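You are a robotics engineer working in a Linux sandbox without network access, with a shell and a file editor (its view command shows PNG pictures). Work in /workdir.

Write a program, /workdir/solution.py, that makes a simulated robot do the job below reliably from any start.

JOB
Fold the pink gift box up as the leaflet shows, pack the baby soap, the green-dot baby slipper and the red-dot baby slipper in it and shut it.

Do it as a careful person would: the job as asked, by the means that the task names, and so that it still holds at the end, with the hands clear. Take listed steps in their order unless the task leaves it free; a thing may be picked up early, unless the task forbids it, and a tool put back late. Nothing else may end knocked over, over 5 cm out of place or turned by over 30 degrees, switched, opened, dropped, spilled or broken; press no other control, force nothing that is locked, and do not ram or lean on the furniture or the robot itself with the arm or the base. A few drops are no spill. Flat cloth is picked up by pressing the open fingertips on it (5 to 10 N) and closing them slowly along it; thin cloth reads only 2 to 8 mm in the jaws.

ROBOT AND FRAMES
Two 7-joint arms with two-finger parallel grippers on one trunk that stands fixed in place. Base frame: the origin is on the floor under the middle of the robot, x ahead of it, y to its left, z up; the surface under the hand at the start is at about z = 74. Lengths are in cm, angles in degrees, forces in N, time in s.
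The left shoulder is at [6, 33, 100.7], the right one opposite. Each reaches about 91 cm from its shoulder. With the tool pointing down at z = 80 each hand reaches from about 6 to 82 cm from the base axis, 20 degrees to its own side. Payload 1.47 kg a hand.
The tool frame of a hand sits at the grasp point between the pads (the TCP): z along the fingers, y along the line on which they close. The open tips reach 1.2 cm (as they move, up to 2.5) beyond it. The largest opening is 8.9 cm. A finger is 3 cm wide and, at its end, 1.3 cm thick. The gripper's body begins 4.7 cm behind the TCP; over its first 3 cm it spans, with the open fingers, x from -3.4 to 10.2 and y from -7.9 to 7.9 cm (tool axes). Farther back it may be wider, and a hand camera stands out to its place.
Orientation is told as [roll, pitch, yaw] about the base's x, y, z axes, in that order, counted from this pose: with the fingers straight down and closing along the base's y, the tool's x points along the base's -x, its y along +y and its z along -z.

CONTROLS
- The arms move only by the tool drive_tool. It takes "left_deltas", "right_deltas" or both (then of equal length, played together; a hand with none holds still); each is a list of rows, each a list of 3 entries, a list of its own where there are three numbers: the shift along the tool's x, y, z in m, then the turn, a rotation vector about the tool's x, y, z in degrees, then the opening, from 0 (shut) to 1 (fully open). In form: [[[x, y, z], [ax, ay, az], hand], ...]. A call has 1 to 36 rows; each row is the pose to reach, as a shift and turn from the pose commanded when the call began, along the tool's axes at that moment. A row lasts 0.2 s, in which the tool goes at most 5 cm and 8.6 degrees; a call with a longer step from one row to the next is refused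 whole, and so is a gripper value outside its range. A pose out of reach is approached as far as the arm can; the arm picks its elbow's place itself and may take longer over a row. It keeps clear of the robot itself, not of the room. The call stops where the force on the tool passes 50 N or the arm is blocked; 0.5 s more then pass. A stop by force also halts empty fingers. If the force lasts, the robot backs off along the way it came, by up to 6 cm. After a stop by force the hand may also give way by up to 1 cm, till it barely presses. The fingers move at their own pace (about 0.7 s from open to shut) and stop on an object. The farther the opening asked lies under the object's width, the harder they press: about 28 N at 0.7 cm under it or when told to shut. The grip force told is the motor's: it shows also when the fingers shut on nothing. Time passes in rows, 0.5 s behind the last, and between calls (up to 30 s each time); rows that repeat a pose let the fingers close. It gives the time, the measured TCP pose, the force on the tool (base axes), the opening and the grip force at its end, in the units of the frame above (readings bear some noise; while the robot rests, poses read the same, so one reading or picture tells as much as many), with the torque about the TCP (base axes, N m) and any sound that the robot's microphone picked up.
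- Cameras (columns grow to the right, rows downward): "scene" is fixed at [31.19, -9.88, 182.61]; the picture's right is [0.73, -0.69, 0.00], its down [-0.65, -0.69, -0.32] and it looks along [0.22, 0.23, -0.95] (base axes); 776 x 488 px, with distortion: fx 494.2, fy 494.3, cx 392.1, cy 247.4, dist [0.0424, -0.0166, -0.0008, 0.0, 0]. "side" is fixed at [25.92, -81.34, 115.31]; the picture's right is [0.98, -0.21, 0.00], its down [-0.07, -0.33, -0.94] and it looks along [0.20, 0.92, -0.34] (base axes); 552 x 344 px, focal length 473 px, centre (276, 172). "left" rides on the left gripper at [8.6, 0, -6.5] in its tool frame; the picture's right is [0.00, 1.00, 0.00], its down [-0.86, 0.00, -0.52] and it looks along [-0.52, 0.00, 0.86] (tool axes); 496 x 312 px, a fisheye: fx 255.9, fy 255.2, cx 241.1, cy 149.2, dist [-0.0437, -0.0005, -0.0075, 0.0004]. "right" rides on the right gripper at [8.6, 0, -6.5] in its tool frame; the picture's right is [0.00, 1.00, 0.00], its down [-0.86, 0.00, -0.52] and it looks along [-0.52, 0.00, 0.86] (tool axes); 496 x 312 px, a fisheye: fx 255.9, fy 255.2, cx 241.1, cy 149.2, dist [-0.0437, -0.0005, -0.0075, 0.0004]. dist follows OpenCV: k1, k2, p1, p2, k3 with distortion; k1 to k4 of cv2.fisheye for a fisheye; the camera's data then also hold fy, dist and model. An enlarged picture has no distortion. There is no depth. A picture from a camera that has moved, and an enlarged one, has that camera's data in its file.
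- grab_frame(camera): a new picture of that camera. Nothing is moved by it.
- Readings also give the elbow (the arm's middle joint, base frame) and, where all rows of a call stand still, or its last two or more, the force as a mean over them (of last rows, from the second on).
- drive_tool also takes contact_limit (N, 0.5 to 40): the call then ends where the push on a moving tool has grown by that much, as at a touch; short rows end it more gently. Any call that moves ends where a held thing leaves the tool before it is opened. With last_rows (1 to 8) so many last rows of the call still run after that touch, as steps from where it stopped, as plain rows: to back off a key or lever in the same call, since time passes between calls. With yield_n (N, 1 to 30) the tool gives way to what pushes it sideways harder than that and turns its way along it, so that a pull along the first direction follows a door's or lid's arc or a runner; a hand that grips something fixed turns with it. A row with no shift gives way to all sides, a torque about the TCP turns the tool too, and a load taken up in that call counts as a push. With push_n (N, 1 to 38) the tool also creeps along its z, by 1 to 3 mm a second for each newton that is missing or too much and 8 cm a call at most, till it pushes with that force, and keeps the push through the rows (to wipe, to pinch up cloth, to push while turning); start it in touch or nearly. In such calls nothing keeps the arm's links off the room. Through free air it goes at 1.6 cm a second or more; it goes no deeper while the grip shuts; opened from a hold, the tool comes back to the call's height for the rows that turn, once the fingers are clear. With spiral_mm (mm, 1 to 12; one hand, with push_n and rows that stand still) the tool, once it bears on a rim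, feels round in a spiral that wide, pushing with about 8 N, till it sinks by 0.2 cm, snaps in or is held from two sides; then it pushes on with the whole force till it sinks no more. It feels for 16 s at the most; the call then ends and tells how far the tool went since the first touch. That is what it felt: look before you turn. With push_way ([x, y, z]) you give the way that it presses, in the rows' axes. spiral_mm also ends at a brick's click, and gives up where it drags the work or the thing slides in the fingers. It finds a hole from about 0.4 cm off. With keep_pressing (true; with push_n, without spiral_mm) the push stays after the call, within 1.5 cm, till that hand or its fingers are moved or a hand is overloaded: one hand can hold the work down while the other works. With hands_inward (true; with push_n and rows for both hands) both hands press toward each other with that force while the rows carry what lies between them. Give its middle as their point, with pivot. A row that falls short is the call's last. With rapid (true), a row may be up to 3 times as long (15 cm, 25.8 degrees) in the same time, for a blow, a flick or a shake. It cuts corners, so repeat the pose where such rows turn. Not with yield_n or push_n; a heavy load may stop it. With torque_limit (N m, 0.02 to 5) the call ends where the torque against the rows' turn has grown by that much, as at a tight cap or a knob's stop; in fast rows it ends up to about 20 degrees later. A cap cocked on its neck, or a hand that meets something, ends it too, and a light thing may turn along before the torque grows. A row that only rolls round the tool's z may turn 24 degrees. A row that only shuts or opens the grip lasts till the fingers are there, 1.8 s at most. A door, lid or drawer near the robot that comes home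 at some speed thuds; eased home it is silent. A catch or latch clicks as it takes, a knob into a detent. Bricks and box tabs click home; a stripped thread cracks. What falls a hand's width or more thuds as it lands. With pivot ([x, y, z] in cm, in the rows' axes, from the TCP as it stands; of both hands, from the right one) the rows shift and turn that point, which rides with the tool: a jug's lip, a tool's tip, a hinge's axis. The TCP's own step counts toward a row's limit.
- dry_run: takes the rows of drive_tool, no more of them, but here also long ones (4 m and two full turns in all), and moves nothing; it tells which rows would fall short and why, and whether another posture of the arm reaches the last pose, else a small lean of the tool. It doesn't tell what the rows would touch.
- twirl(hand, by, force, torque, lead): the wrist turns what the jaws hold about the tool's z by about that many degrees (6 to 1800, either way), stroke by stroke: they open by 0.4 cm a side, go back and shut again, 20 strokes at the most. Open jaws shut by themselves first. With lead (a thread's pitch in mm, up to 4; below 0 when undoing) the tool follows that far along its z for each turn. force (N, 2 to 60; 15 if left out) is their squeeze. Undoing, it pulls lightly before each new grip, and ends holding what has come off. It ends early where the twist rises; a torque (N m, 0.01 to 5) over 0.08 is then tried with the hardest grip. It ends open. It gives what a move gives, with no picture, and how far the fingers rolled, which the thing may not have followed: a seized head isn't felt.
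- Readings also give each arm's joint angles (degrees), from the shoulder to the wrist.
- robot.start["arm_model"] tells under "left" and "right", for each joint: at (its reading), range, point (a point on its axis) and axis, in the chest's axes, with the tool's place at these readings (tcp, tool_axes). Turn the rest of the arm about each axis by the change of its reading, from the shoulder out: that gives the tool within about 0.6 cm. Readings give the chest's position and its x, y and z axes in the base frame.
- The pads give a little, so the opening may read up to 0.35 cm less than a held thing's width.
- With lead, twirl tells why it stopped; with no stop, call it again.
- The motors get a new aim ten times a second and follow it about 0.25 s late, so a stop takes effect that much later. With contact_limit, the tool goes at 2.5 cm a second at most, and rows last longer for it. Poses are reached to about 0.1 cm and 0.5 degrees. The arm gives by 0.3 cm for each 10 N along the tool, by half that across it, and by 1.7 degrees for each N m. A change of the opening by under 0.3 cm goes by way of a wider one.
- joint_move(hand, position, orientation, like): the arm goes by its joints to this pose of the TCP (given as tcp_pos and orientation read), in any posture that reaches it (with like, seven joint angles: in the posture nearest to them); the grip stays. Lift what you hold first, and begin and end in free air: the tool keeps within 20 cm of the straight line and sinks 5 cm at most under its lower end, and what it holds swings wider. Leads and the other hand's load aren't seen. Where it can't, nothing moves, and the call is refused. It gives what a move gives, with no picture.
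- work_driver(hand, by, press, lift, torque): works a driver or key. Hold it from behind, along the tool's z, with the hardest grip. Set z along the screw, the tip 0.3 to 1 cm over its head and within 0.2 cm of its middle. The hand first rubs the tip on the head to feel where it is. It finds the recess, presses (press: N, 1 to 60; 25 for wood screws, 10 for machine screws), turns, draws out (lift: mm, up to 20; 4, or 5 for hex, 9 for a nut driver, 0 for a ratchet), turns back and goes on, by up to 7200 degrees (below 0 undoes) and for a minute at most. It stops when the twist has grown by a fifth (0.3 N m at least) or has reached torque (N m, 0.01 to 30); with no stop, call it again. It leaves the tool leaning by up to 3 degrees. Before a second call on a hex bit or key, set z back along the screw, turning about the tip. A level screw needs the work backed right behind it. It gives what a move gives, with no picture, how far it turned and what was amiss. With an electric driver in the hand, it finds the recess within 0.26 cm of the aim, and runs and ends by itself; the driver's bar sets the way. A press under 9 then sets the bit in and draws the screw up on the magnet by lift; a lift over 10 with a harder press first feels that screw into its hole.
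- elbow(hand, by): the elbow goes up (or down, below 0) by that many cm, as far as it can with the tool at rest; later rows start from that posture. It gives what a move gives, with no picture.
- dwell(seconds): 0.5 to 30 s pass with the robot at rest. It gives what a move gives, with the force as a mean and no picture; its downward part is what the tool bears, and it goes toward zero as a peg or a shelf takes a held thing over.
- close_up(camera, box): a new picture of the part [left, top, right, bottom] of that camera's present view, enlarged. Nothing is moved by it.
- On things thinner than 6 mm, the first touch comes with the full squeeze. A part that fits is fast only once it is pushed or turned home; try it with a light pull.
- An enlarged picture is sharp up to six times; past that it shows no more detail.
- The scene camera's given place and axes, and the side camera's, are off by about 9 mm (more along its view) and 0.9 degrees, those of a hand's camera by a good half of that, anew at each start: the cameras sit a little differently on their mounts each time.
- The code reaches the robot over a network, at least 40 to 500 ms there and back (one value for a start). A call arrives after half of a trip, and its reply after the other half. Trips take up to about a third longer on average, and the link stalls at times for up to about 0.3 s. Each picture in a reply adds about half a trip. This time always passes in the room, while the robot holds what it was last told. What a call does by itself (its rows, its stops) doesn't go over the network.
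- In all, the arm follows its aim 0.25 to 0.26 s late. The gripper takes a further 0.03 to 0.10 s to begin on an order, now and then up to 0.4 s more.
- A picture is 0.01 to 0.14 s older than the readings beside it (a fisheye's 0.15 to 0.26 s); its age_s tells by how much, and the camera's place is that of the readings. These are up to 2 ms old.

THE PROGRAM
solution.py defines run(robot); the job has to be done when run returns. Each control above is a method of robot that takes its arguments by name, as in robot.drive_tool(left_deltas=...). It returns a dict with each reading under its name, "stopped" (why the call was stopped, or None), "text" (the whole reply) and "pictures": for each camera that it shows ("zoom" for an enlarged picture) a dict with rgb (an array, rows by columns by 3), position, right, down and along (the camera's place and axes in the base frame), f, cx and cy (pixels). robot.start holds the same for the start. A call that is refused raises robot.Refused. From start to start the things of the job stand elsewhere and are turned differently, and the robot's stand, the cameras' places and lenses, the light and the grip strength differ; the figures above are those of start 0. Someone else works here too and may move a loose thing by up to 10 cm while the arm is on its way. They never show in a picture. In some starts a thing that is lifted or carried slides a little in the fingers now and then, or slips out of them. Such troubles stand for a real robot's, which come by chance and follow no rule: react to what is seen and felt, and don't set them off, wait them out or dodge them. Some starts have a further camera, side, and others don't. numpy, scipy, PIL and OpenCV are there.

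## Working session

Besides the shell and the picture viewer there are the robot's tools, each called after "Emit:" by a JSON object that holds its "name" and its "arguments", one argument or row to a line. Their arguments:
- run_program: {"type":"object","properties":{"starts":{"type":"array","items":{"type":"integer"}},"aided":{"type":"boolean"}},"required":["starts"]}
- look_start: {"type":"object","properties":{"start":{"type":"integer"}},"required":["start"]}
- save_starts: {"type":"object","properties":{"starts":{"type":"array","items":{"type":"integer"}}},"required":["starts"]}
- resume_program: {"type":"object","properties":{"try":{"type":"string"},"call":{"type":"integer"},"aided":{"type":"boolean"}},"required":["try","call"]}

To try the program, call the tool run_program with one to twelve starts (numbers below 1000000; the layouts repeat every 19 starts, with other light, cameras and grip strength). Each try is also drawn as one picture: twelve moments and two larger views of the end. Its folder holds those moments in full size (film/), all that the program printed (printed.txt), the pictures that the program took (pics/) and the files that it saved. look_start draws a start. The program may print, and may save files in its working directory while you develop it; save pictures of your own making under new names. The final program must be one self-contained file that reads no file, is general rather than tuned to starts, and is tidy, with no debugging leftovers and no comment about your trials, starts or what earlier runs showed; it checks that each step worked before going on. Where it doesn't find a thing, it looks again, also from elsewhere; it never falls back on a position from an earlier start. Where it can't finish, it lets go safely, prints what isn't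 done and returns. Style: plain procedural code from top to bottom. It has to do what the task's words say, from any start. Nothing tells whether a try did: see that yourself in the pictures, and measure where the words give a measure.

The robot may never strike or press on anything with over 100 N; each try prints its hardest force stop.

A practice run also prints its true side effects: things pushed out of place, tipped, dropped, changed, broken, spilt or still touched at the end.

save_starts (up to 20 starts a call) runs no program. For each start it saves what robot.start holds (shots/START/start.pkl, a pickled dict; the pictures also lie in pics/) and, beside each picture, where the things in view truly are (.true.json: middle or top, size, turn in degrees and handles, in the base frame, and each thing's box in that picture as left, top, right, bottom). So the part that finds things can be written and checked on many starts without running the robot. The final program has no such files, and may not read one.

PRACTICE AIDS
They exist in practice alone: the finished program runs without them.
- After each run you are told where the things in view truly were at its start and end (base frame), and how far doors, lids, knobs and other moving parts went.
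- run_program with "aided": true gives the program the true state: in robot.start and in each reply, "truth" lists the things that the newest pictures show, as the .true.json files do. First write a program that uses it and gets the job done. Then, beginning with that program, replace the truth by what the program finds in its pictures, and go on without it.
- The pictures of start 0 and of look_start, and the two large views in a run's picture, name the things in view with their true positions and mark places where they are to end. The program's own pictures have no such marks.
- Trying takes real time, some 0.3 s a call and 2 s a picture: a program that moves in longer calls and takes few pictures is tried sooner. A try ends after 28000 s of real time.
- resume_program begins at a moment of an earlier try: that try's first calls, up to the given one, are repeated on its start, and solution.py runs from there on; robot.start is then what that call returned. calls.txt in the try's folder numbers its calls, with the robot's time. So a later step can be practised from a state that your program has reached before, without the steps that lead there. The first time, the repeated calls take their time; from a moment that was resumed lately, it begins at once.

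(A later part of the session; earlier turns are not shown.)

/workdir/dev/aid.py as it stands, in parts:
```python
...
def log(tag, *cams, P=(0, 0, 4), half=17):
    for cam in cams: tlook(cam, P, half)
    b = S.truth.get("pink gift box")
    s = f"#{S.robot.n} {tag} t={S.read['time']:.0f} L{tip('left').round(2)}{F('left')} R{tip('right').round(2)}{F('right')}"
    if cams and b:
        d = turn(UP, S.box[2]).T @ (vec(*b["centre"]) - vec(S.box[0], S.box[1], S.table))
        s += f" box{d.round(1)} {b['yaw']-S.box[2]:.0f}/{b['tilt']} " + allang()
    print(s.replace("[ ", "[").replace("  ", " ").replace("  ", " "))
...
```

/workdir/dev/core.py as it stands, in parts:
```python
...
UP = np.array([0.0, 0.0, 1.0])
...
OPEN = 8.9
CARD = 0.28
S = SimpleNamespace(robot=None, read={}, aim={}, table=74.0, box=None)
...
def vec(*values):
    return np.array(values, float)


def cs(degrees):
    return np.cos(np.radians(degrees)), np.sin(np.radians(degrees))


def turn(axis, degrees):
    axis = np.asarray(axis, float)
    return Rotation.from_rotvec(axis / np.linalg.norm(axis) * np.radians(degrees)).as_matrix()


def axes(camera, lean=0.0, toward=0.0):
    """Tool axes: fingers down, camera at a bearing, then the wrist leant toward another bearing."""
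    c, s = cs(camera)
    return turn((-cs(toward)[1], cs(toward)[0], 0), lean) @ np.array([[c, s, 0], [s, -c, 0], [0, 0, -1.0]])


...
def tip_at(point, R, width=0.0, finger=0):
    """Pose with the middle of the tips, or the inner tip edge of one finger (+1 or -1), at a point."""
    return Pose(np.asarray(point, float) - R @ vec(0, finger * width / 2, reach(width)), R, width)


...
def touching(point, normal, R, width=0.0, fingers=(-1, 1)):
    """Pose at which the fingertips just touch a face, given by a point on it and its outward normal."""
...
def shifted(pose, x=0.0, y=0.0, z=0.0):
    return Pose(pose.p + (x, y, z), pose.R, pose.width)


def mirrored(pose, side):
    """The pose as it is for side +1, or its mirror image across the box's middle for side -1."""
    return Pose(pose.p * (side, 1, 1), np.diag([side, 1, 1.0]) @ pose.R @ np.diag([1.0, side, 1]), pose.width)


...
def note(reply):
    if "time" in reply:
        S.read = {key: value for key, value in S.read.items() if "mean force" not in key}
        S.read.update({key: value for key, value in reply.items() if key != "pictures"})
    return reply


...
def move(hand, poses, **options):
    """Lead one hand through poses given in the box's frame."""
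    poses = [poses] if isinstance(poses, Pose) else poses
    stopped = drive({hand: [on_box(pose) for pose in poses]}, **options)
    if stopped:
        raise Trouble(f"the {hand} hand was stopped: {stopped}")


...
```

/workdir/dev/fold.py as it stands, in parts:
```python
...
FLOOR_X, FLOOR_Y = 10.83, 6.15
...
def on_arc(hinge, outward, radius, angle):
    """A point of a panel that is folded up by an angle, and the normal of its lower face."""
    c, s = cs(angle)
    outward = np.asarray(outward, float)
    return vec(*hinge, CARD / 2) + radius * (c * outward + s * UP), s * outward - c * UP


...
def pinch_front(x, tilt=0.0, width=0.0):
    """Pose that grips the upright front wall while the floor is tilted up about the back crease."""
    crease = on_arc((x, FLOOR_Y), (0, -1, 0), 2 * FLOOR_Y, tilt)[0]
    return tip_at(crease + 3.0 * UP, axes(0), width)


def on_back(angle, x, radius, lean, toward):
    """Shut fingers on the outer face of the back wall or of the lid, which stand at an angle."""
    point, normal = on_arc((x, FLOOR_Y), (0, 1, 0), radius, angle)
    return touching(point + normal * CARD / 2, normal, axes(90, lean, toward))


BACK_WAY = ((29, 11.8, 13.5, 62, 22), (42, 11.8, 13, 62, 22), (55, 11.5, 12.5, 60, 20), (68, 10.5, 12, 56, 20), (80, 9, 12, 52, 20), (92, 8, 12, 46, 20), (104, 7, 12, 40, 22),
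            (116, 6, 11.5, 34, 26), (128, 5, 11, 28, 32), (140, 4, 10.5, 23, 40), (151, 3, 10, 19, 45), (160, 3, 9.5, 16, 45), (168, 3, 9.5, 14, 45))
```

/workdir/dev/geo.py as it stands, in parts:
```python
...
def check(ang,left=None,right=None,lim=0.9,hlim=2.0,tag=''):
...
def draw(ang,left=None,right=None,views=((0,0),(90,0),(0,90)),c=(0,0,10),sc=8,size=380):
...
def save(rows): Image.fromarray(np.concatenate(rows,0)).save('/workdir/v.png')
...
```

```bash
cd /workdir/dev; cat aid.py; cat mk.py; cat model.py; cat e2_full.py; echo ------; cat e2.py
```

```text
# ---------------- development helpers
np.set_printoptions(precision=2, suppress=True, linewidth=200)
S.truth = {}
S.pics = {}
_note = note
def note(reply):
    for t in (reply.get("truth") or []):
        S.truth[t["name"].replace("pink gift box ", "")] = t
    for k, v in reply.items():
        if "out of reach" in k or "sound" in k or "heard" in k: print("  !!", k, v)
    for k, v in (reply.get("pictures") or {}).items(): S.pics[k] = v
    return _note(reply)
def begin(robot):
    S.robot = robot
    note(robot.start)
    for hand in HANDS: S.aim[hand] = measured(hand)
    for hand in HANDS: S.aim[hand] = S.aim[hand]._replace(width=0.0 if S.aim[hand].width < 0.3 else OPEN if S.aim[hand].width > 8.7 else S.aim[hand].width)
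def true_box():
    b = S.truth["pink gift box"]; S.box = (b["centre"][0], b["centre"][1], b["yaw"])
def _project(pic, P):
    P=np.asarray(P,float)-np.asarray(pic['position'],float)
    x=P@np.asarray(pic['right']); y=P@np.asarray(pic['down']); z=P@np.asarray(pic['along'])
    return np.array([pic['f']*x/z+pic['cx'],pic['f']*y/z+pic['cy']])
def tlook(cam="scene", P=(0, 0, 4), half=17):
    if cam not in S.pics: note(S.robot.grab_frame(camera=cam))
    pic = S.pics[cam]; P = on_box(Pose(vec(*P), np.eye(3), 0)).p if S.box else vec(45, 0, 76)
    c = _project(pic, P); h = half*pic["f"]/np.linalg.norm(P-pic["position"]); H,W = pic["rgb"].shape[:2]
    note(S.robot.close_up(camera=cam, box=[int(max(0,c[0]-h*1.5)),int(max(0,c[1]-h)),int(min(W,c[0]+h*1.5)),int(min(H,c[1]+h))]))
SHORT = {"left ":"L","right ":"R"," wall":"","wall ":"","front ":"f","back ":"b","lid wing":"wing"," flap":""}
def allang():
    out = []
    for k, v in sorted(S.truth.items()):
        if "now" in v and abs(v["now"]) > 0.7:
            for a, b in SHORT.items(): k = k.replace(a, b)
            out.append(f"{k}={v['now']:.0f}")
    return " ".join(out)
def F(hand): return (turn(UP, S.box[2]).T @ force(hand)).round(1)
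def tip(hand):
    m = measured(hand); return turn(UP, S.box[2]).T @ (m.p + m.R @ vec(0, 0, reach(m.width)) - vec(S.box[0], S.box[1], S.table))
def log(tag, *cams, P=(0, 0, 4), half=17):
    for cam in cams: tlook(cam, P, half)
    b = S.truth.get("pink gift box")
    s = f"#{S.robot.n} {tag} t={S.read['time']:.0f} L{tip('left').round(2)}{F('left')} R{tip('right').round(2)}{F('right')}"
    if cams and b:
        d = turn(UP, S.box[2]).T @ (vec(*b["centre"]) - vec(S.box[0], S.box[1], S.table))
        s += f" box{d.round(1)} {b['yaw']-S.box[2]:.0f}/{b['tilt']} " + allang()
    print(s.replace("[ ", "[").replace("  ", " ").replace("  ", " "))
import pickle
class Spy:
    def __init__(self, robot, n):
        self._r = robot; self.start = robot.start; self.Refused = robot.Refused; self.n = n; self.states = {}
    def keep(self):
        self.states[self.n] = pickle.dumps({k: ({h: tuple(p) for h, p in v.items()} if k == "aim" else v) for k, v in vars(S).items() if k not in ("robot", "model", "pics") and not k.startswith("_")})
    def flush(self):
        self.keep(); pickle.dump(self.states, open("states.pkl", "wb"))
    def __getattr__(self, name):
        f = getattr(self._r, name)
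        def g(**kw):
            self.keep(); self.n += 1
            return f(**kw)
        return g
def run(robot):
    spy = Spy(robot, RESUME[0] if RESUME else 0)
    begin(spy)
    if RESUME:
        st = pickle.loads(RESUME[1]); st["aim"] = {h: Pose(*p) for h, p in st["aim"].items()}
        vars(S).update(st); note(robot.start)
    try:
        main()
    except Trouble as e:
        print("TROUBLE", e); log("trouble", "scene", *(["side"] if HAS_SIDE else []))
    finally:
        spy.flush()
HAS_SIDE = True
#!/usr/bin/env python3
# mk.py exp.py [RUN CALL]
import sys, glob, pickle, py_compile, os
os.chdir('/workdir/dev')
parts=[p for p in ('core.py','see.py','fold.py','pack.py','place.py') if os.path.exists(p)]+['model.py','aid.py',sys.argv[1]]
src=''.join(open(p).read() for p in parts)
res=None
if len(sys.argv)>2:
    d=sorted(glob.glob('/workdir/runs/'+sys.argv[2]+'*'))[-1]; st=pickle.load(open(d+'/states.pkl','rb')); n=int(sys.argv[3]); res=(n,st[n])
src+='\nRESUME = '+repr(res)+'\n'
open('/workdir/solution.py','w').write(src); py_compile.compile('/workdir/solution.py',doraise=True); print('ok')
S.model = {'left': {'at': [-57.13, -35.78, 44.88, 130.68, 25.1, 77.57, 156.06], 'range': [[-175.0, 175.0], [-116.0, 118.0], [-175.0, 175.0], [-3.0, 181.0], [-175.0, 175.0], [-95.0, 178.0], [-175.0, 175.0]], 'point': [[6.0, 33.0, 0.0], [6.0, 33.0, 0.0], [-3.3, 18.61, 23.77], [1.45, 19.13, 25.94], [34.74, 30.31, 25.45], [34.74, 30.31, 25.45], [41.7, 33.38, 15.76]], 'axis': [[0.0, 0.0, -1.0], [-0.8399, 0.5427, 0.0], [0.3173, 0.4911, -0.8112], [-0.2845, 0.8653, 0.4126], [-0.8929, -0.3959, 0.2146], [-0.4057, 0.914, -0.0019], [-0.0013, 0.0015, 1.0]], 'slides': [False, False, False, False, False, False, False], 'tcp': [41.72, 33.36, 0.78], 'tool_axes': [[-1.0, 0.0002, -0.0013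], [0.0002, 1.0, -0.0015], [0.0013, -0.0015, -1.0]]}, 'right': {'at': [27.84, -1.21, 5.01, 107.51, 0.11, 73.7, -147.21], 'range': [[-175.0, 175.0], [-116.0, 118.0], [-175.0, 175.0], [-3.0, 181.0], [-175.0, 175.0], [-95.0, 178.0], [-175.0, 175.0]], 'point': [[6.0, -33.0, 0.0], [6.0, -33.0, 0.0], [5.45, -33.29, 29.29], [9.86, -30.44, 29.4], [39.31, -11.44, 27.23], [39.31, -11.44, 27.23], [45.7, -7.32, 17.53]], 'axis': [[0.0, 0.0, 1.0], [-0.467, 0.8843, 0.0], [-0.0187, -0.0099, 0.9998], [-0.5424, 0.8401, -0.0018], [0.8067, 0.5201, -0.2806], [-0.5419, 0.8404, 0.0], [0.0001, 0.0, -1.0]], 'slides': [False, False, False, False, False, False, False], 'tcp': [45.7, -7.32, 2.55], 'tool_axes': [[-1.0, -0.0004, -0.0001], [-0.0004, 1.0, 0.0], [0.0001, 0.0, -1.0]]}}


def main():
    true_box()
    hold = touching((-3, 11, CARD), UP, axes(90, 28, 90), OPEN)
    R = axes(0, 2.5, -90)
    X = 6
    swing_to("left", Pose(vec(45, 22, 100), on_box(hold).R, OPEN))
    swing_to("right", Pose(vec(40, -22, 100), turn(UP, S.box[2]) @ R, OPEN))
    move("left", shifted(hold, z=6))
    press("left", hold, 18)
    move("right", tip_at((X, -13, 8), R, OPEN, 1))
    way = prise("right", (X, FLOOR_Y), (0, -1, 0), 18.39, R, 1, 6, 35)
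    log("up", "side")
    move("right", [shifted(p, y=-0.5) for p in way[-3:-10:-3]] + [shifted(way[-9], y=-2.5)], step=2)
    def edge(a, low, push):
        return tip_at(on_arc((X, FLOOR_Y), (0, -1, 0), 18.39, a)[0] + vec(0, push, -low), R, OPEN, 1)
    move("right", [edge(0, -0.3, -0.7), edge(0, -0.3, 0.3)], step=2)
    move("right", [edge(a, low, push) for a, low, push in ((6, 1.4, 0.8), (12, 1.4, 0.8), (18, 1.4, 0.7), (24, 1.4, 0.6), (30, 1.4, 0.5))], step=0.5)
    R = axes(0)
    move("right", [edge(a, low, 0.3) for a, low in ((36, 1.5), (42, 1.7), (48, 1.9), (54, 2.1), (60, 2.3), (65, 2.5))] + [pinch_front(X, 76, OPEN)], step=0.9)
    move("right", [pinch_front(X, 76, w) for w in (5, 2.5, 0)], rest=2)
    move("right", [pinch_front(X, t) for t in (82, 88, 93, 97)], step=1.2)
    log("pinched", "side", P=(0, 0, 12)); print(S.read["right_width"], S.read["right_ft_torque"])
    move("right", [pinch_front(X, t) for t in range(90, 49, -5)], step=1.2)
    flap = touching((-21.8, 0, CARD), UP, axes(180, 15, 180), OPEN)
    move("left", [shifted(hold, z=0.5), shifted(hold, y=-2, z=5), shifted(hold, x=-12, y=-3, z=18), shifted(flap, y=8, z=20)], step=2.5)
    move("right", [pinch_front(X, t) for t in range(45, -1, -5)], step=1.2, rest=2)
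    log("down", "side"); print(S.read["right_width"], S.read["right_ft_torque"])
    move("left", [shifted(flap, z=4)])
    press("left", flap, 20)
    free = shifted(pinch_front(X, 0, OPEN), y=-1.5)
    move("right", [pinch_front(X, 0, w) for w in (3, 6, OPEN)] + [free, shifted(free, z=8)], step=2)
    start = on_back(*BACK_WAY[0])
    move("right", [tip_at((22, 3, 16), axes(60, 30, 0)), shifted(start, *(-9 * start.R[:, 2] + UP)), start])
    log("under", "side", P=(0, 5, 8))
    for w in BACK_WAY[1:]:
        move("right", on_back(*w), step=1.2, rest=2)
        log(f"face{w[0]}", "side", P=(0, 5, 8))
    way = [on_back(a, 5, 10, lean, 40) for a, lean in ((150, 19), (135, 25), (120, 31), (105, 36), (90, 40), (78, 44))]
    move("right", way + [shifted(way[-1], x=2, y=1.5, z=2)], step=1.5)
    log("rest", "side", P=(0, 5, 8))
------


def main():
    start = on_back(*BACK_WAY[0])
    move("right", [tip_at((22, 3, 16), axes(60, 30, 0)), shifted(start, x=7, z=4), shifted(start, x=6)])
    move('right', start, step=1)
    log("under", "side", P=(0, 5, 8))
    for w in BACK_WAY[1:]:
        move("right", on_back(*w), step=1.2, rest=2)
        log(f"face{w[0]}", "side", P=(0, 5, 8))
    way = [on_back(a, 5, 10, lean, 40) for a, lean in ((150, 19), (135, 25), (120, 31), (105, 36), (90, 40), (78, 44))]
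    move("right", way + [shifted(way[-1], x=2, y=1.5, z=2)], step=1.5)
    log("rest", "side", P=(0, 5, 8))
```

```bash
cd /workdir/dev; cat geo.py; cat g1.py; cat g2.py; cat util.py; cat show.py; ls ../runs | tail -8; cat ../runs/037*/calls.txt | cut -c1-140 | head -40
```

```text
import numpy as np, cv2
from scipy.spatial import cKDTree
from core import *
from PIL import Image
def mir(P,s): return [(s*x,y) for x,y in P]
def panels():
    L=[('floor',None,None,None,[(-10.83,-6.15),(10.83,-6.15),(10.83,6.15),(-10.83,6.15)]),
       ('front','floor',(0,-6.15),(-1,0),[(-10.5,-6.15),(10.5,-6.15),(10.5,-12.24),(-10.5,-12.24)]),
       ('back','floor',(0,6.15),(1,0),[(-10.5,6.15),(10.5,6.15),(10.5,12.24),(-10.5,12.24)]),
       ('lid','back',(0,12.24),(1,0),[(-9.7,12.24),(9.7,12.24),(9.7,24.2),(-9.7,24.2)]),
       ('tuck','lid',(0,24.2),(1,0),[(-9.25,24.2),(9.25,24.2),(9.25,27.6),(8.6,29.0),(7.1,29.66),(-7.1,29.66),(-8.6,29.0),(-9.25,27.6)])]
    ear=[(10.5,6.47),(15.65,6.47),(16,6.85),(16,10.4),(13.6,11.8),(10.5,12.03)]
    for s,n in ((1,'R'),(-1,'L')):
        L+=[(n+'bear','back',(s*10.5,0),(0,-s),mir(ear,s)),(n+'fear','front',(s*10.5,0),(0,-s),[(s*x,-y) for x,y in ear]),
            (n+'wing','lid',(s*9.7,0),(0,-s),mir([(9.7,12.4),(10.8,12.65),(12,13.4),(13.1,14.5),(14.1,16),(14.9,17.5),(14.9,21.7),(9.7,23.5)],s)),
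            (n+'outer','floor',(s*10.83,0),(0,-s),mir([(10.83,-6.28),(16.92,-6.28),(16.92,6.28),(10.83,6.28)],s)),
            (n+'top',n+'outer',(s*16.92,0),(0,-s),mir([(16.92,-5.85),(17.6,-5.85),(17.6,5.85),(16.92,5.85)],s)),
            (n+'inner',n+'top',(s*17.6,0),(0,-s),mir([(17.6,-5.85),(23.5,-5.55),(23.5,5.55),(17.6,5.85)],s))]
    return L
PAN=panels()
def frames(ang):
    T={}
    for n,par,p,a,P in PAN:
        if par is None:
            R=turn((1,0,0),-ang.get('tilt',0)); c=vec(0,6.15,0); T[n]=(R,c-R@c+vec(0,0,0.14)); continue
        R0,t0=T[par]; R=turn((*a,0),ang.get(n,0)); c=vec(*p,0); T[n]=(R0@R,t0+R0@(c-R@c))
    return T
def boxpts(c,h,R=np.eye(3),d=0.35):
    g=[np.linspace(-x,x,max(2,int(2*x/d)+1)) for x in h]; P=np.stack(np.meshgrid(*g,indexing='ij'),-1).reshape(-1,3)
    P=P[(np.abs(np.abs(P)-h)<1e-9).any(1)]; return P@R.T+c
def link(a,b,hx,r):
    a=vec(0,*a); b=vec(0,*b); d=b-a; l=np.linalg.norm(d); d/=l
    return boxpts((a+b)/2,vec(hx,r,l/2+r*0.7),np.c_[vec(1,0,0),np.cross(d,vec(1,0,0)),d])
_c={}
def hand(w):
    w=round(w,1)
    if w in _c: return _c[w]
    r=reach(w); H={}
    for s,n in ((1,'+'),(-1,'-')):
        p=boxpts(vec(0,s*(w/2+0.31),r-2.05),vec(1.55,0.31,2.05),d=0.2); k=(np.abs(p[:,0])>1.1)&(p[:,2]>r-0.45)&(np.hypot(np.abs(p[:,0])-1.1,p[:,2]-r+0.45)>0.46)
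        H['pad'+n]=np.r_[p[~k],boxpts(vec(0,s*(w/2+0.97),r-2.45),vec(0.8,0.36,1.65),d=0.25)]
        H['link'+n]=np.r_[link((s*(w/2+0.9),r-4.6),(s*(w/2+2.5),r-6.2),0.7,0.62),link((s*(w/2+0.9),r-4.6),(s*2.0,-7.5),1.4,0.55)]
        H['knuckle'+n]=np.r_[link((s*5.2,-8.3),(s*7.9,-6.9),0.7,0.55),link((s*7.9,-6.9),(s*7.0,-5.0),0.7,0.55)]
    B=[]; t=np.radians(np.arange(0,360,6))
    for z in np.arange(-4.7,-15.6,-0.5):
        hx=2.2+(-4.7-z)/10.8*1.6; hy=5.1-max(0,-z-11)*0.17; e=4-(-4.7-z)/10.8*1.5
        k=(np.abs(np.cos(t))**e+np.abs(np.sin(t))**e)**(-1/e)
        for f in ([1] if z<-4.8 else [0.2,0.4,0.6,0.8,1]): B.append(np.c_[f*hx*k*np.cos(t),f*hy*k*np.sin(t),t*0+z])
    for z in np.arange(-15.6,-27,-0.6): B.append(np.c_[(3.8+(z<-18.5)*0.6)*np.cos(t),(3.8+(z<-18.5)*0.6)*np.sin(t),t*0+z])
    H['body']=np.concatenate(B)
    H['sbox']=boxpts(vec(-4.45,0,-10.1),vec(1.2,1.4,1.9))
    Rc=turn((0,1,0),-31)
    H['cam']=np.r_[boxpts(vec(9.2,0,-7.9),vec(1.25,1.25,1.25),Rc),boxpts(vec(5.9,0,-10.3),vec(3,0.5,0.5),turn((0,1,0),-36))]
    _c[w]=H; return H
def cloud(pose): return {k:v@pose.R.T+pose.p for k,v in hand(pose.width).items()}
def polydist(P,poly):
    poly=np.array(poly,float); a=poly; b=np.roll(poly,-1,0); d=b-a
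    t=np.clip(((P[:,None,:2]-a)*d).sum(-1)/(d*d).sum(-1),0,1); q=np.linalg.norm(P[:,None,:2]-a-t[...,None]*d,axis=-1).min(1)
    c=d[:,0]*(P[:,None,1]-a[:,1])-d[:,1]*(P[:,None,0]-a[:,0]); ins=(c>=0).all(1)|(c<=0).all(1)
    return np.hypot(np.where(ins,0,q),np.maximum(np.abs(P[:,2])-0.14,0))
def check(ang,left=None,right=None,lim=0.9,hlim=2.0,tag=''):
    T=frames(ang); out=[]; C={h:cloud(p) for h,p in (('L',left),('R',right)) if p is not None}
    for h,c in C.items():
        for k,P in c.items():
            if P[:,2].min()<lim and not k.startswith('pad') or P[:,2].min()<-0.05: out.append(f"{h}.{k}/table {P[:,2].min():.1f}")
            for n,_,_,_,poly in PAN:
                R,t=T[n]; Q=(P-t)@R; Q=Q[np.abs(Q[:,2])<lim+0.2]
                if len(Q):
                    d=polydist(Q,poly).min()
                    if d<(0.3 if k.startswith('pad') else lim): out.append(f"{h}.{k}/{n} {d:.1f}")
    if len(C)==2:
        best=min((cKDTree(P).query(Q)[0].min(),k,m) for k,P in C['L'].items() for m,Q in C['R'].items())
        if best[0]<hlim: out.append(f"HANDS {best[1]}/{best[2]} {best[0]:.1f}")
    print(tag,'; '.join(out))
def draw(ang,left=None,right=None,views=((0,0),(90,0),(0,90)),c=(0,0,10),sc=8,size=380):
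    T=frames(ang); ims=[]; pts=[]; col=[]
    for i,(n,_,_,_,poly) in enumerate(PAN):
        poly=np.array(poly); g=np.stack(np.meshgrid(np.arange(poly[:,0].min(),poly[:,0].max(),0.15),np.arange(poly[:,1].min(),poly[:,1].max(),0.15)),-1).reshape(-1,2); g=np.c_[g,g[:,0]*0]
        g=g[polydist(g,poly)==0]; R,t=T[n]; pts.append(g@R.T+t); col.append(np.tile(vec(250,120+(i*37)%90,150+(i*53)%70),(len(g),1)))
    for p,k in ((left,vec(60,150,60)),(right,vec(70,100,200))):
        if p is not None:
            for j,(m,P) in enumerate(cloud(p).items()): pts.append(P); col.append(np.tile(k*(0.6+0.13*(j%5)),(len(P),1)))
    P=np.concatenate(pts)-c; col=np.concatenate(col).clip(0,255)
    for az,el in views:
        Q=P@turn(UP,az)@turn((1,0,0),-el); o=np.argsort(-Q[:,1]); im=np.full((size,size,3),255,np.uint8)
        u=(size/2+Q[o,0]*sc).astype(int); v=(size/2-Q[o,2]*sc).astype(int); k=(u>1)&(v>1)&(u<size-2)&(v<size-2)
        uu=(u[k,None]+[0,1,0,1]).ravel(); vv=(v[k,None]+[0,0,1,1]).ravel(); im[vv,uu]=np.repeat(col[o][k],4,0)
        ims.append(im)
    return np.concatenate(ims,1)
def save(rows): Image.fromarray(np.concatenate(rows,0)).save('/workdir/v.png')
def clearance(ang,pose,skip=(),sub=3):
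    T=frames(ang); best=(9,'')
    for k,P in cloud(pose).items():
        P=P[::sub]
        if not k.startswith('pad'): best=min(best,(P[:,2].min(),k+'/table'))
        for n,_,_,_,poly in PAN:
            if n in skip and (k.startswith('pad') or k.startswith('link')): continue
            if k.startswith('pad') and n in('floor','Router','Rtop','Rinner'): continue
            R,t=T[n]; Q=(P-t)@R; Q=Q[np.abs(Q[:,2])<best[0]+0.2]
            if len(Q): best=min(best,(polydist(Q,poly).min(),k+'/'+n))
    return best
from geo import *
exec(open('fold.py').read())
def ear(a,R,end,wall=82,r=4.3,z=1.8):
    c,s=cs(a); tilt=turn((1,0,0),-end*(90-wall))
    pt=vec(10.5,end*6.15,0.14)+tilt@vec(r*c,-end*r*s,z-0.14-r*s*np.sin(np.radians(90-wall))*0.5); n=tilt@vec(s,end*c,0)
    return touching(pt+0.14*n,n,R)
for end,name,wall in ((1,'Rbear',82),(-1,'Rfear',90)):
  res=[]
  for cam in (-50,-25,0,25,50,70,90):
    for lean in (25,35,45,52):
        for tw in (-40,-20,0,20):
            R=axes(cam,lean,tw); w=(9,'')
            for a in (-20,0,20,45,70,95,120,140):
                ang={'back':82,'front':90,name:max(a,0)}
                if end==-1: ang['Rbear']=82
                c=clearance(ang,ear(a,R,end,wall),skip=(name,),sub=7); w=min(w,(c[0],c[1]+f'@{a}'))
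                if w[0]<0.4: break
            res.append((round(w[0],2),cam,lean,tw,w[1]))
  res.sort(reverse=True); print(name); [print(r) for r in res[:12]]
from geo import *
exec(open('fold.py').read())
import itertools
def ear(a,R,end,wall=82,r=4.3,z=1.8):
    c,s=cs(a); tilt=turn((1,0,0),-end*(90-wall))
    pt=vec(10.5,end*6.15,0.14)+tilt@vec(r*c,-end*r*s,z-0.14-r*s*np.sin(np.radians(90-wall))*0.5); n=tilt@vec(s,end*c,0)
    return touching(pt+0.14*n,n,R)
G=list(itertools.product((-45,-20,0,20,45,70,90,110),(15,25,35,42,50),(-80,-60,-40,-20,0,20)))
Rs=[axes(*g) for g in G]; q=Rotation.from_matrix(np.array(Rs)).as_quat(); D=np.degrees(2*np.arccos(np.abs(q@q.T).clip(0,1)))
A=(-22,0,20,45,70,95,120,140)
C=np.zeros((len(A),len(G))); N={}
for i,a in enumerate(A):
    for j,R in enumerate(Rs):
        c=min(clearance({'back':b,'front':90,'Rbear':max(a,0)},ear(a,R,1,b),skip=('Rbear',),sub=7) for b in (80,85)); C[i,j]=c[0]; N[i,j]=c[1]
    o=np.argsort(-C[i])[:4]; print(a,[(G[j],round(C[i,j],1)) for j in o])
for lim in (15,22,30):
    best=np.minimum(C[0],2); back=[]
    for i in range(1,len(A)):
        M=np.where(D<=lim,best[None,:]-D*1e-4,-1); k=M.argmax(1); back.append(k); best=np.minimum(M.max(1),C[i])+0.01*np.minimum(C[i],2)
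    j=best.argmax(); path=[j]
    for k in back[::-1]: j=k[j]; path.append(j)
    print(lim,[(a,G[j],round(C[i,j],1),N[i,j]) for i,(a,j) in enumerate(zip(A,path[::-1]))])
import numpy as np, cv2, pickle, json, glob
from PIL import Image
def project(pic, P):
    P=np.asarray(P,float)-np.asarray(pic['position'],float)
    x=P@np.asarray(pic['right']); y=P@np.asarray(pic['down']); z=P@np.asarray(pic['along'])
    f=pic['f']; fy=pic.get('fy',f); m=pic.get('model'); d=pic.get('dist')
    if m=='fisheye':
        r=np.hypot(x,y)+1e-9; t=np.arctan2(r,z); td=t*(1+d[0]*t**2+d[1]*t**4+d[2]*t**6+d[3]*t**8)
        td=np.where(t>1.35,50,td)
        u=x/r*td; v=y/r*td
    else:
        z=np.where(z<1e-3,1e-3,z)
        u=x/z; v=y/z
        if m=='radial':
            r2=np.minimum(u*u+v*v,1.5); k=1+d[0]*r2+d[1]*r2**2+d[4]*r2**3
            u,v=u*k+2*d[2]*u*v+d[3]*(r2+2*u*u), v*k+d[2]*(r2+2*v*v)+2*d[3]*u*v
    return np.stack([f*u+pic['cx'],fy*v+pic['cy']],-1)
def ortho(pic,x0,x1,y0,y1,res,z=74.0):
    xs=np.arange(x1,x0,-res); ys=np.arange(y1,y0,-res)
    X,Y=np.meshgrid(xs,ys,indexing='ij')
    uv=project(pic,np.stack([X,Y,np.full_like(X,z)],-1)).astype(np.float32)
    return cv2.remap(pic['rgb'],uv[...,0]-0.5,uv[...,1]-0.5,cv2.INTER_LINEAR)
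def load(i): return pickle.load(open(f'/workdir/shots/{i}/start.pkl','rb'))
def truth(i):
    T={}
    for f in glob.glob(f'/workdir/shots/{i}/pics/*.true.json'):
        for t in json.load(open(f))['things']: T[t['name']]=t
    return T
def loadpic(png):
    p=json.load(open(png[:-4]+'.json')); p['rgb']=np.array(Image.open(png).convert('RGB')); return p
def montage(ims,cols,path):
    h=max(i.shape[0] for i in ims); w=max(i.shape[1] for i in ims); rows=(len(ims)+cols-1)//cols
    M=np.zeros((rows*h,cols*w,3),np.uint8)
    for k,i in enumerate(ims): M[(k//cols)*h:(k//cols)*h+i.shape[0],(k%cols)*w:(k%cols)*w+i.shape[1]]=i
    Image.fromarray(M).save(path)
import sys,glob; sys.path.insert(0,'/workdir/dev')
from util import *
d=sorted(glob.glob('/workdir/runs/*'))[-1] if len(sys.argv)<2 or sys.argv[1]=='-' else sorted(glob.glob('/workdir/runs/'+sys.argv[1]+'*'))[-1]
pat=sys.argv[2] if len(sys.argv)>2 else 'zoom'
cols=int(sys.argv[3]) if len(sys.argv)>3 else 3
sc=float(sys.argv[4]) if len(sys.argv)>4 else 1.0
fs=[f for f in sorted(glob.glob(d+'/pics/*.png')) if any(p in f.split('/')[-1] for p in pat.split(',')) and not f.split('/')[-1].startswith('000')]
if len(sys.argv)>5: fs=eval('fs['+sys.argv[5]+']')
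ims=[]
for f in fs:
    i=np.array(Image.open(f).convert('RGB')).astype(float); i=(255*(i/max(np.percentile(i,99),1)).clip(0,1)**0.75).astype(np.uint8)
    i=cv2.resize(i,None,fx=sc,fy=sc,interpolation=cv2.INTER_AREA); cv2.putText(i,f.split('/')[-1][:-4],(3,14),0,0.45,(255,255,0),1); ims.append(i)
montage(ims,cols,'/workdir/v.png'); print(d,len(ims))
032_start10
033_start10
034_start10
035_start10
036_start10
037_start10
038_start10
039_start10
1 4.0 s joint_move
2 10.3 s joint_move
3 12.8 s drive_tool
4 14.8 s drive_tool
5 16.7 s drive_tool
6 18.4 s drive_tool
7 19.9 s drive_tool
8 22.7 s drive_tool
9 24.8 s drive_tool
10 26.3 s drive_tool
11 28.7 s drive_tool
12 30.4 s drive_tool
13 37.3 s drive_tool
14 37.7 s close_up
15 40.8 s drive_tool
16 42.6 s drive_tool
17 47.2 s drive_tool
18 51.1 s drive_tool
19 53.6 s drive_tool
20 55.7 s drive_tool
21 56.2 s close_up
22 59.3 s drive_tool
23 65.0 s drive_tool
24 68.3 s drive_tool
25 68.7 s close_up
26 71.0 s drive_tool
27 72.5 s drive_tool
28 74.5 s drive_tool
29 76.2 s drive_tool
30 78.9 s drive_tool
31 83.6 s drive_tool
32 84.0 s close_up
33 84.7 s close_up
```

View /workdir/start0/pics/000_scene.png

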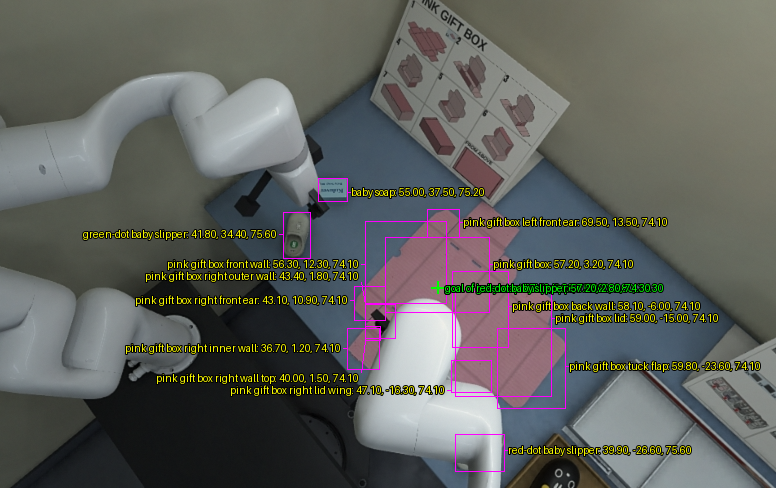

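```bash
cd /workdir/dev; python3 - <<'E'
s=open('fold.py').read()
i=s.index('BACK_WAY')
s=s[:i]+'''BACK_WAY = ((29, 11.8, 13.5, 62, 22), (42, 11.8, 13, 62, 22), (55, 11.5, 12.5, 60, 20), (68, 10.5, 12, 56, 20), (80, 9, 12, 52, 20),
            (92, 8, 11, 46, 20), (104, 7, 10, 40, 22), (116, 6, 9, 34, 26), (128, 5, 8, 28, 32), (139, 4, 7.5, 23, 40))


def wait(seconds):
    note(S.robot.dwell(seconds=seconds))


def on_front(angle, x=-5.0):
    """The open hand's outer finger against the outer face of the front wall."""
    point, normal = on_arc((x, -FLOOR_Y), (0, -1, 0), 4.8, angle)
    return tip_at(point + normal * CARD / 2, axes(0, 10, -90), OPEN, 1)


def crease_front():
    free = shifted(pinch_front(6, 0, OPEN), y=-1.5)
    move("right", [pinch_front(6, 0, w) for w in (3, 6, OPEN)] + [free, shifted(on_front(55), y=-2.5)], step=2.5)
    move("right", [on_front(a) for a in range(58, 139, 10)], step=0.8)
    log("front", "side")
    wait(4)
    move("right", [on_front(a) for a in (120, 100, 80)] + [shifted(on_front(70), y=-1.5), shifted(on_front(70), y=-1.5, z=9)], step=2)
    log("front rest", "side")


def crease_back():
    start = on_back(*BACK_WAY[0])
    move("right", [tip_at((22, 3, 16), axes(60, 30, 0)), shifted(start, x=7, z=4), shifted(start, x=6)])
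    move("right", [start] + [on_back(*stage) for stage in BACK_WAY[1:]], step=1.0)
    log("back", "side", P=(0, 5, 8))
    wait(4)
    move("right", [on_back(*stage) for stage in BACK_WAY[-2:2:-1]], step=1.5)
    move("right", [shifted(on_back(68, 10.5, 11, 56, 20), x=7, y=1, z=1)], step=2)
    log("back rest", "side", P=(0, 5, 8))


def hand_of(side):
    return "right" if side > 0 else "left"


def front_grip(side, width=0.0, lift=0.0):
    return mirrored(tip_at((5, -FLOOR_Y, 3.0 + lift), axes(0, 15, 0), width), side)


def hold_front(side):
    """Pinch the upright front wall, which holds the box and sets it square."""
    hand = hand_of(side)
    move(hand, [front_grip(side, 5, 8), front_grip(side, 5)], step=2.5)
    move(hand, [front_grip(side, w) for w in (3, 1.5, 0)], rest=3)
    move(hand, front_grip(side, 0, -0.2), rest=2)


def on_ear(angle, end, R, wall):
    """Shut fingers on the outer face of the right-hand ear of the back (+1) or front (-1) wall."""
    c, s = cs(angle)
    tilt = turn((1, 0, 0), end * (wall - 90))
    normal = tilt @ vec(s, end * c, 0)
    point = vec(10.5, end * FLOOR_Y, CARD / 2) + tilt @ vec(4.3 * c, -end * 4.3 * s, 1.7 + 2.15 * s * np.radians(wall - 90))
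    return touching(point + normal * CARD / 2, normal, R)


def ear_way(end):
    if end > 0:
        return [on_ear(a, 1, axes(70, 42, np.interp(a, (-25, 0, 20, 95, 120), (20, 0, -40, -40, 0))), 82) for a in range(-22, 139, 10)]
    return [on_ear(a, -1, axes(-50, 30, 0), 90) for a in range(-22, 139, 10)]
'''
open('fold.py','w').write(s)
E
cat > g3.py <<'E'
from geo import *
exec(open('fold.py').read())
L=front_grip(-1)
for a in (58,78,98,118,138): check({'front':a,'back':45},touching((-21.8,0,CARD),UP,axes(180,15,180),OPEN),on_front(a),tag=f'front{a}')
for w in BACK_WAY: check({'front':82,'back':w[0]},None,on_back(*w),tag=f'back{w[0]}')
for a,p in zip(range(-22,139,10),ear_way(1)): check({'front':90,'back':82,'Rbear':max(a,0)},L,p,lim=1.5,tag=f'be{a} {(p.p+p.R@vec(0,0,2.47)).round(1)}')
for a,p in zip(range(-22,139,10),ear_way(-1)): check({'front':90,'back':82,'Rbear':82,'Rfear':max(a,0)},L,p,lim=1.5,tag=f'fe{a} {(p.p+p.R@vec(0,0,2.47)).round(1)}')
save([draw({'front':90,'back':82},L,ear_way(1)[0]),draw({'front':90,'back':82,'Rbear':82,'Rfear':138},L,ear_way(-1)[-1])])
E
python3 g3.py
```

```text
front58 L.pad+/Linner 0.0; L.pad-/Linner 0.0; R.pad+/front 0.0
front78 L.pad+/Linner 0.0; L.pad-/Linner 0.0; R.pad+/front 0.0
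front98 L.pad+/Linner 0.0; L.pad-/Linner 0.0; R.pad+/front 0.0
front118 L.pad+/Linner 0.0; L.pad-/Linner 0.0; R.pad+/front 0.0
front138 L.pad+/Linner 0.0; L.pad-/Linner 0.0; R.pad+/front 0.0
back29 R.pad+/Rwing 0.0; R.link+/Rwing 0.6; R.pad-/Rwing 0.0; R.link-/Rwing 0.3
back42 R.pad+/Rwing 0.0; R.link+/Rwing 0.6; R.pad-/Rwing 0.0; R.link-/Rwing 0.0
back55 R.pad+/Rwing 0.0; R.link+/Rwing 0.4; R.pad-/Rwing 0.0; R.link-/Rwing 0.0
back68 R.pad+/Rwing 0.1; R.link+/Rwing 0.5; R.pad-/Rwing 0.0; R.link-/Rwing 0.2
back80 R.pad+/lid 0.0; R.pad+/Rwing 0.0; R.link+/Rwing 0.7; R.pad-/lid 0.0; R.pad-/Rwing 0.1; R.link-/Rwing 0.7; R.body/Rwing 0.5
back92 R.pad+/lid 0.0; R.pad-/lid 0.1
back104 R.pad+/lid 0.0; R.pad-/lid 0.2
back116 R.pad+/lid 0.1; R.pad-/lid 0.2
back128 R.pad+/lid 0.1; R.pad-/lid 0.3
back139 R.pad+/lid 0.0; R.pad-/lid 0.2
be-22 [14.1  9.7  1.1] L.pad+/front 0.0; L.link+/front 0.6; L.pad-/front 0.0; L.link-/front 0.6
be-12 [14.5  9.1  1.3] L.pad+/front 0.0; L.link+/front 0.6; L.pad-/front 0.0; L.link-/front 0.6
be-2 [14.8  8.3  1.4] L.pad+/front 0.0; L.link+/front 0.6; L.pad-/front 0.0; L.link-/front 0.6; R.pad+/Rbear 0.1; R.pad-/Rbear 0.2; R.link-/Rbear 1.3
be8 [15.   7.5  1.6] L.pad+/front 0.0; L.link+/front 0.6; L.pad-/front 0.0; L.link-/front 0.6; R.pad+/Rbear 0.0; R.pad-/Rbear 0.0; R.link-/Rbear 1.0; R.knuckle-/Rwing 0.0; R.body/Rwing 1.5
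be18 [15.2  6.8  1.9] L.pad+/front 0.0; L.link+/front 0.6; L.pad-/front 0.0; L.link-/front 0.6; R.pad+/Rbear 0.0; R.pad-/Rbear 0.0; R.link-/Rbear 0.9
be28 [15.1  6.   1.9] L.pad+/front 0.0; L.link+/front 0.6; L.pad-/front 0.0; L.link-/front 0.6; R.pad+/Rbear 0.0; R.pad-/Rbear 0.0; R.link-/Rbear 0.9
be38 [14.8  5.3  1.9] L.pad+/front 0.0; L.link+/front 0.6; L.pad-/front 0.0; L.link-/front 0.6; R.pad+/Rbear 0.1; R.pad-/Rbear 0.0; R.link-/Rbear 0.9
be48 [14.4  4.7  1.9] L.pad+/front 0.0; L.link+/front 0.6; L.pad-/front 0.0; L.link-/front 0.6; R.pad-/Rbear 0.0; R.link-/Rbear 1.1
be58 [13.9  4.2  1.9] L.pad+/front 0.0; L.link+/front 0.6; L.pad-/front 0.0; L.link-/front 0.6; R.pad-/Rbear 0.0; R.link-/Rbear 1.2
be68 [13.2  3.7  1.9] L.pad+/front 0.0; L.link+/front 0.6; L.pad-/front 0.0; L.link-/front 0.6; R.pad-/Rbear 0.0; R.link-/Rbear 1.4
be78 [12.5  3.4  1.9] L.pad+/front 0.0; L.link+/front 0.6; L.pad-/front 0.0; L.link-/front 0.6; R.pad-/Rbear 0.0
be88 [11.8  3.2  1.9] L.pad+/front 0.0; L.link+/front 0.6; L.pad-/front 0.0; L.link-/front 0.6; R.pad-/Rbear 0.1
be98 [11.   3.1  1.8] L.pad+/front 0.0; L.link+/front 0.6; L.pad-/front 0.0; L.link-/front 0.6; R.pad-/Rbear 0.0
be108 [9.9 2.3 1.6] L.pad+/front 0.0; L.link+/front 0.6; L.pad-/front 0.0; L.link-/front 0.6; R.pad-/Rbear 0.0
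be118 [8.7 1.2 1.8] L.pad+/front 0.0; L.link+/front 0.6; L.pad-/front 0.0; L.link-/front 0.6; R.pad-/Rbear 0.0
be128 [8.  1.4 1.9] L.pad+/front 0.0; L.link+/front 0.6; L.pad-/front 0.0; L.link-/front 0.6; R.pad-/Rbear 0.0
be138 [7.4 1.9 1.9] L.pad+/front 0.0; L.link+/front 0.6; L.pad-/front 0.0; L.link-/front 0.6; R.pad-/Rbear 0.1
fe-22 [14.2 -9.5  1.4] L.pad+/front 0.0; L.link+/front 0.6; L.pad-/front 0.0; L.link-/front 0.6; R.link-/Rfear 1.4
fe-12 [14.8 -8.7  1.4] L.pad+/front 0.0; L.link+/front 0.6; L.pad-/front 0.0; L.link-/front 0.6; R.link-/Rfear 1.2
fe-2 [15.1 -8.   1.4] L.pad+/front 0.0; L.link+/front 0.6; L.pad-/front 0.0; L.link-/front 0.6; R.link+/Rfear 1.5; R.pad-/Rfear 0.2; R.link-/Rfear 1.2
fe8 [15.2 -7.3  1.3] L.pad+/front 0.0; L.link+/front 0.6; L.pad-/front 0.0; L.link-/front 0.6; R.pad-/Rfear 0.0; R.link-/Rfear 1.3
fe18 [15.1 -6.5  1.3] L.pad+/front 0.0; L.link+/front 0.6; L.pad-/front 0.0; L.link-/front 0.6; R.pad+/Rfear 0.2; R.pad-/Rfear 0.0; R.link-/Rfear 1.4
fe28 [15.  -5.7  1.3] L.pad+/front 0.0; L.link+/front 0.6; L.pad-/front 0.0; L.link-/front 0.6; R.pad+/Rfear 0.2; R.pad-/Rfear 0.0
fe38 [14.7 -4.9  1.2] L.pad+/front 0.0; L.link+/front 0.6; L.pad-/front 0.0; L.link-/front 0.6; R.pad+/Rfear 0.1; R.pad-/Rfear 0.0
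fe48 [14.3 -4.2  1.2] L.pad+/front 0.0; L.link+/front 0.6; L.pad-/front 0.0; L.link-/front 0.6; R.pad+/Rfear 0.0; R.pad-/Rfear 0.1; R.pad-/Router 0.3
fe58 [13.9 -3.6  1.1] L.pad+/front 0.0; L.link+/front 0.6; L.pad-/front 0.0; L.link-/front 0.6; R.pad+/Rfear 0.0; R.pad-/Rfear 0.2; R.pad-/Router 0.2
fe68 [13.3 -3.1  1.1] L.pad+/front 0.0; L.link+/front 0.6; L.pad-/front 0.0; L.link-/front 0.6; R.pad+/Rfear 0.0; R.pad-/Rfear 0.3; R.pad-/Router 0.2
fe78 [12.6 -2.8  1.1] L.pad+/front 0.0; L.link+/front 0.6; L.pad-/front 0.0; L.link-/front 0.6; R.pad+/Rfear 0.0; R.pad-/Router 0.2
fe88 [11.9 -2.6  1.1] L.pad+/front 0.0; L.link+/front 0.6; L.pad-/front 0.0; L.link-/front 0.6; R.pad+/Rfear 0.1; R.pad-/Router 0.2
fe98 [11.2 -2.5  1. ] L.pad+/front 0.0; L.link+/front 0.6; L.pad-/front 0.0; L.link-/front 0.6; R.pad+/Rfear 0.1; R.link+/Rfear 1.4; R.pad-/Router 0.1
fe108 [10.4 -2.4  1. ] L.pad+/front 0.0; L.link+/front 0.6; L.pad-/front 0.0; L.link-/front 0.6; R.pad+/Rfear 0.0; R.link+/Rfear 1.3; R.pad-/Router 0.1
fe118 [ 9.6 -2.2  1. ] L.pad+/front 0.0; L.link+/front 0.6; L.pad-/front 0.0; L.link-/front 0.6; R.pad+/Rfear 0.0; R.link+/Rfear 1.2; R.pad-/floor 0.1; R.pad-/Router 0.2
fe128 [ 8.5 -1.8  1.2] L.pad+/front 0.0; L.link+/front 0.6; L.pad-/front 0.0; L.link-/front 0.6; R.pad+/Rfear 0.0; R.link+/Rfear 0.9; R.pad-/floor 0.3; R.link-/Rbear 1.1
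fe138 [ 7.5 -1.8  1.4] L.pad+/front 0.0; L.link+/front 0.6; L.pad-/front 0.0; L.link-/front 0.6; R.pad+/Rfear 0.0; R.link+/Rfear 0.8; R.link-/Rbear 1.0
```

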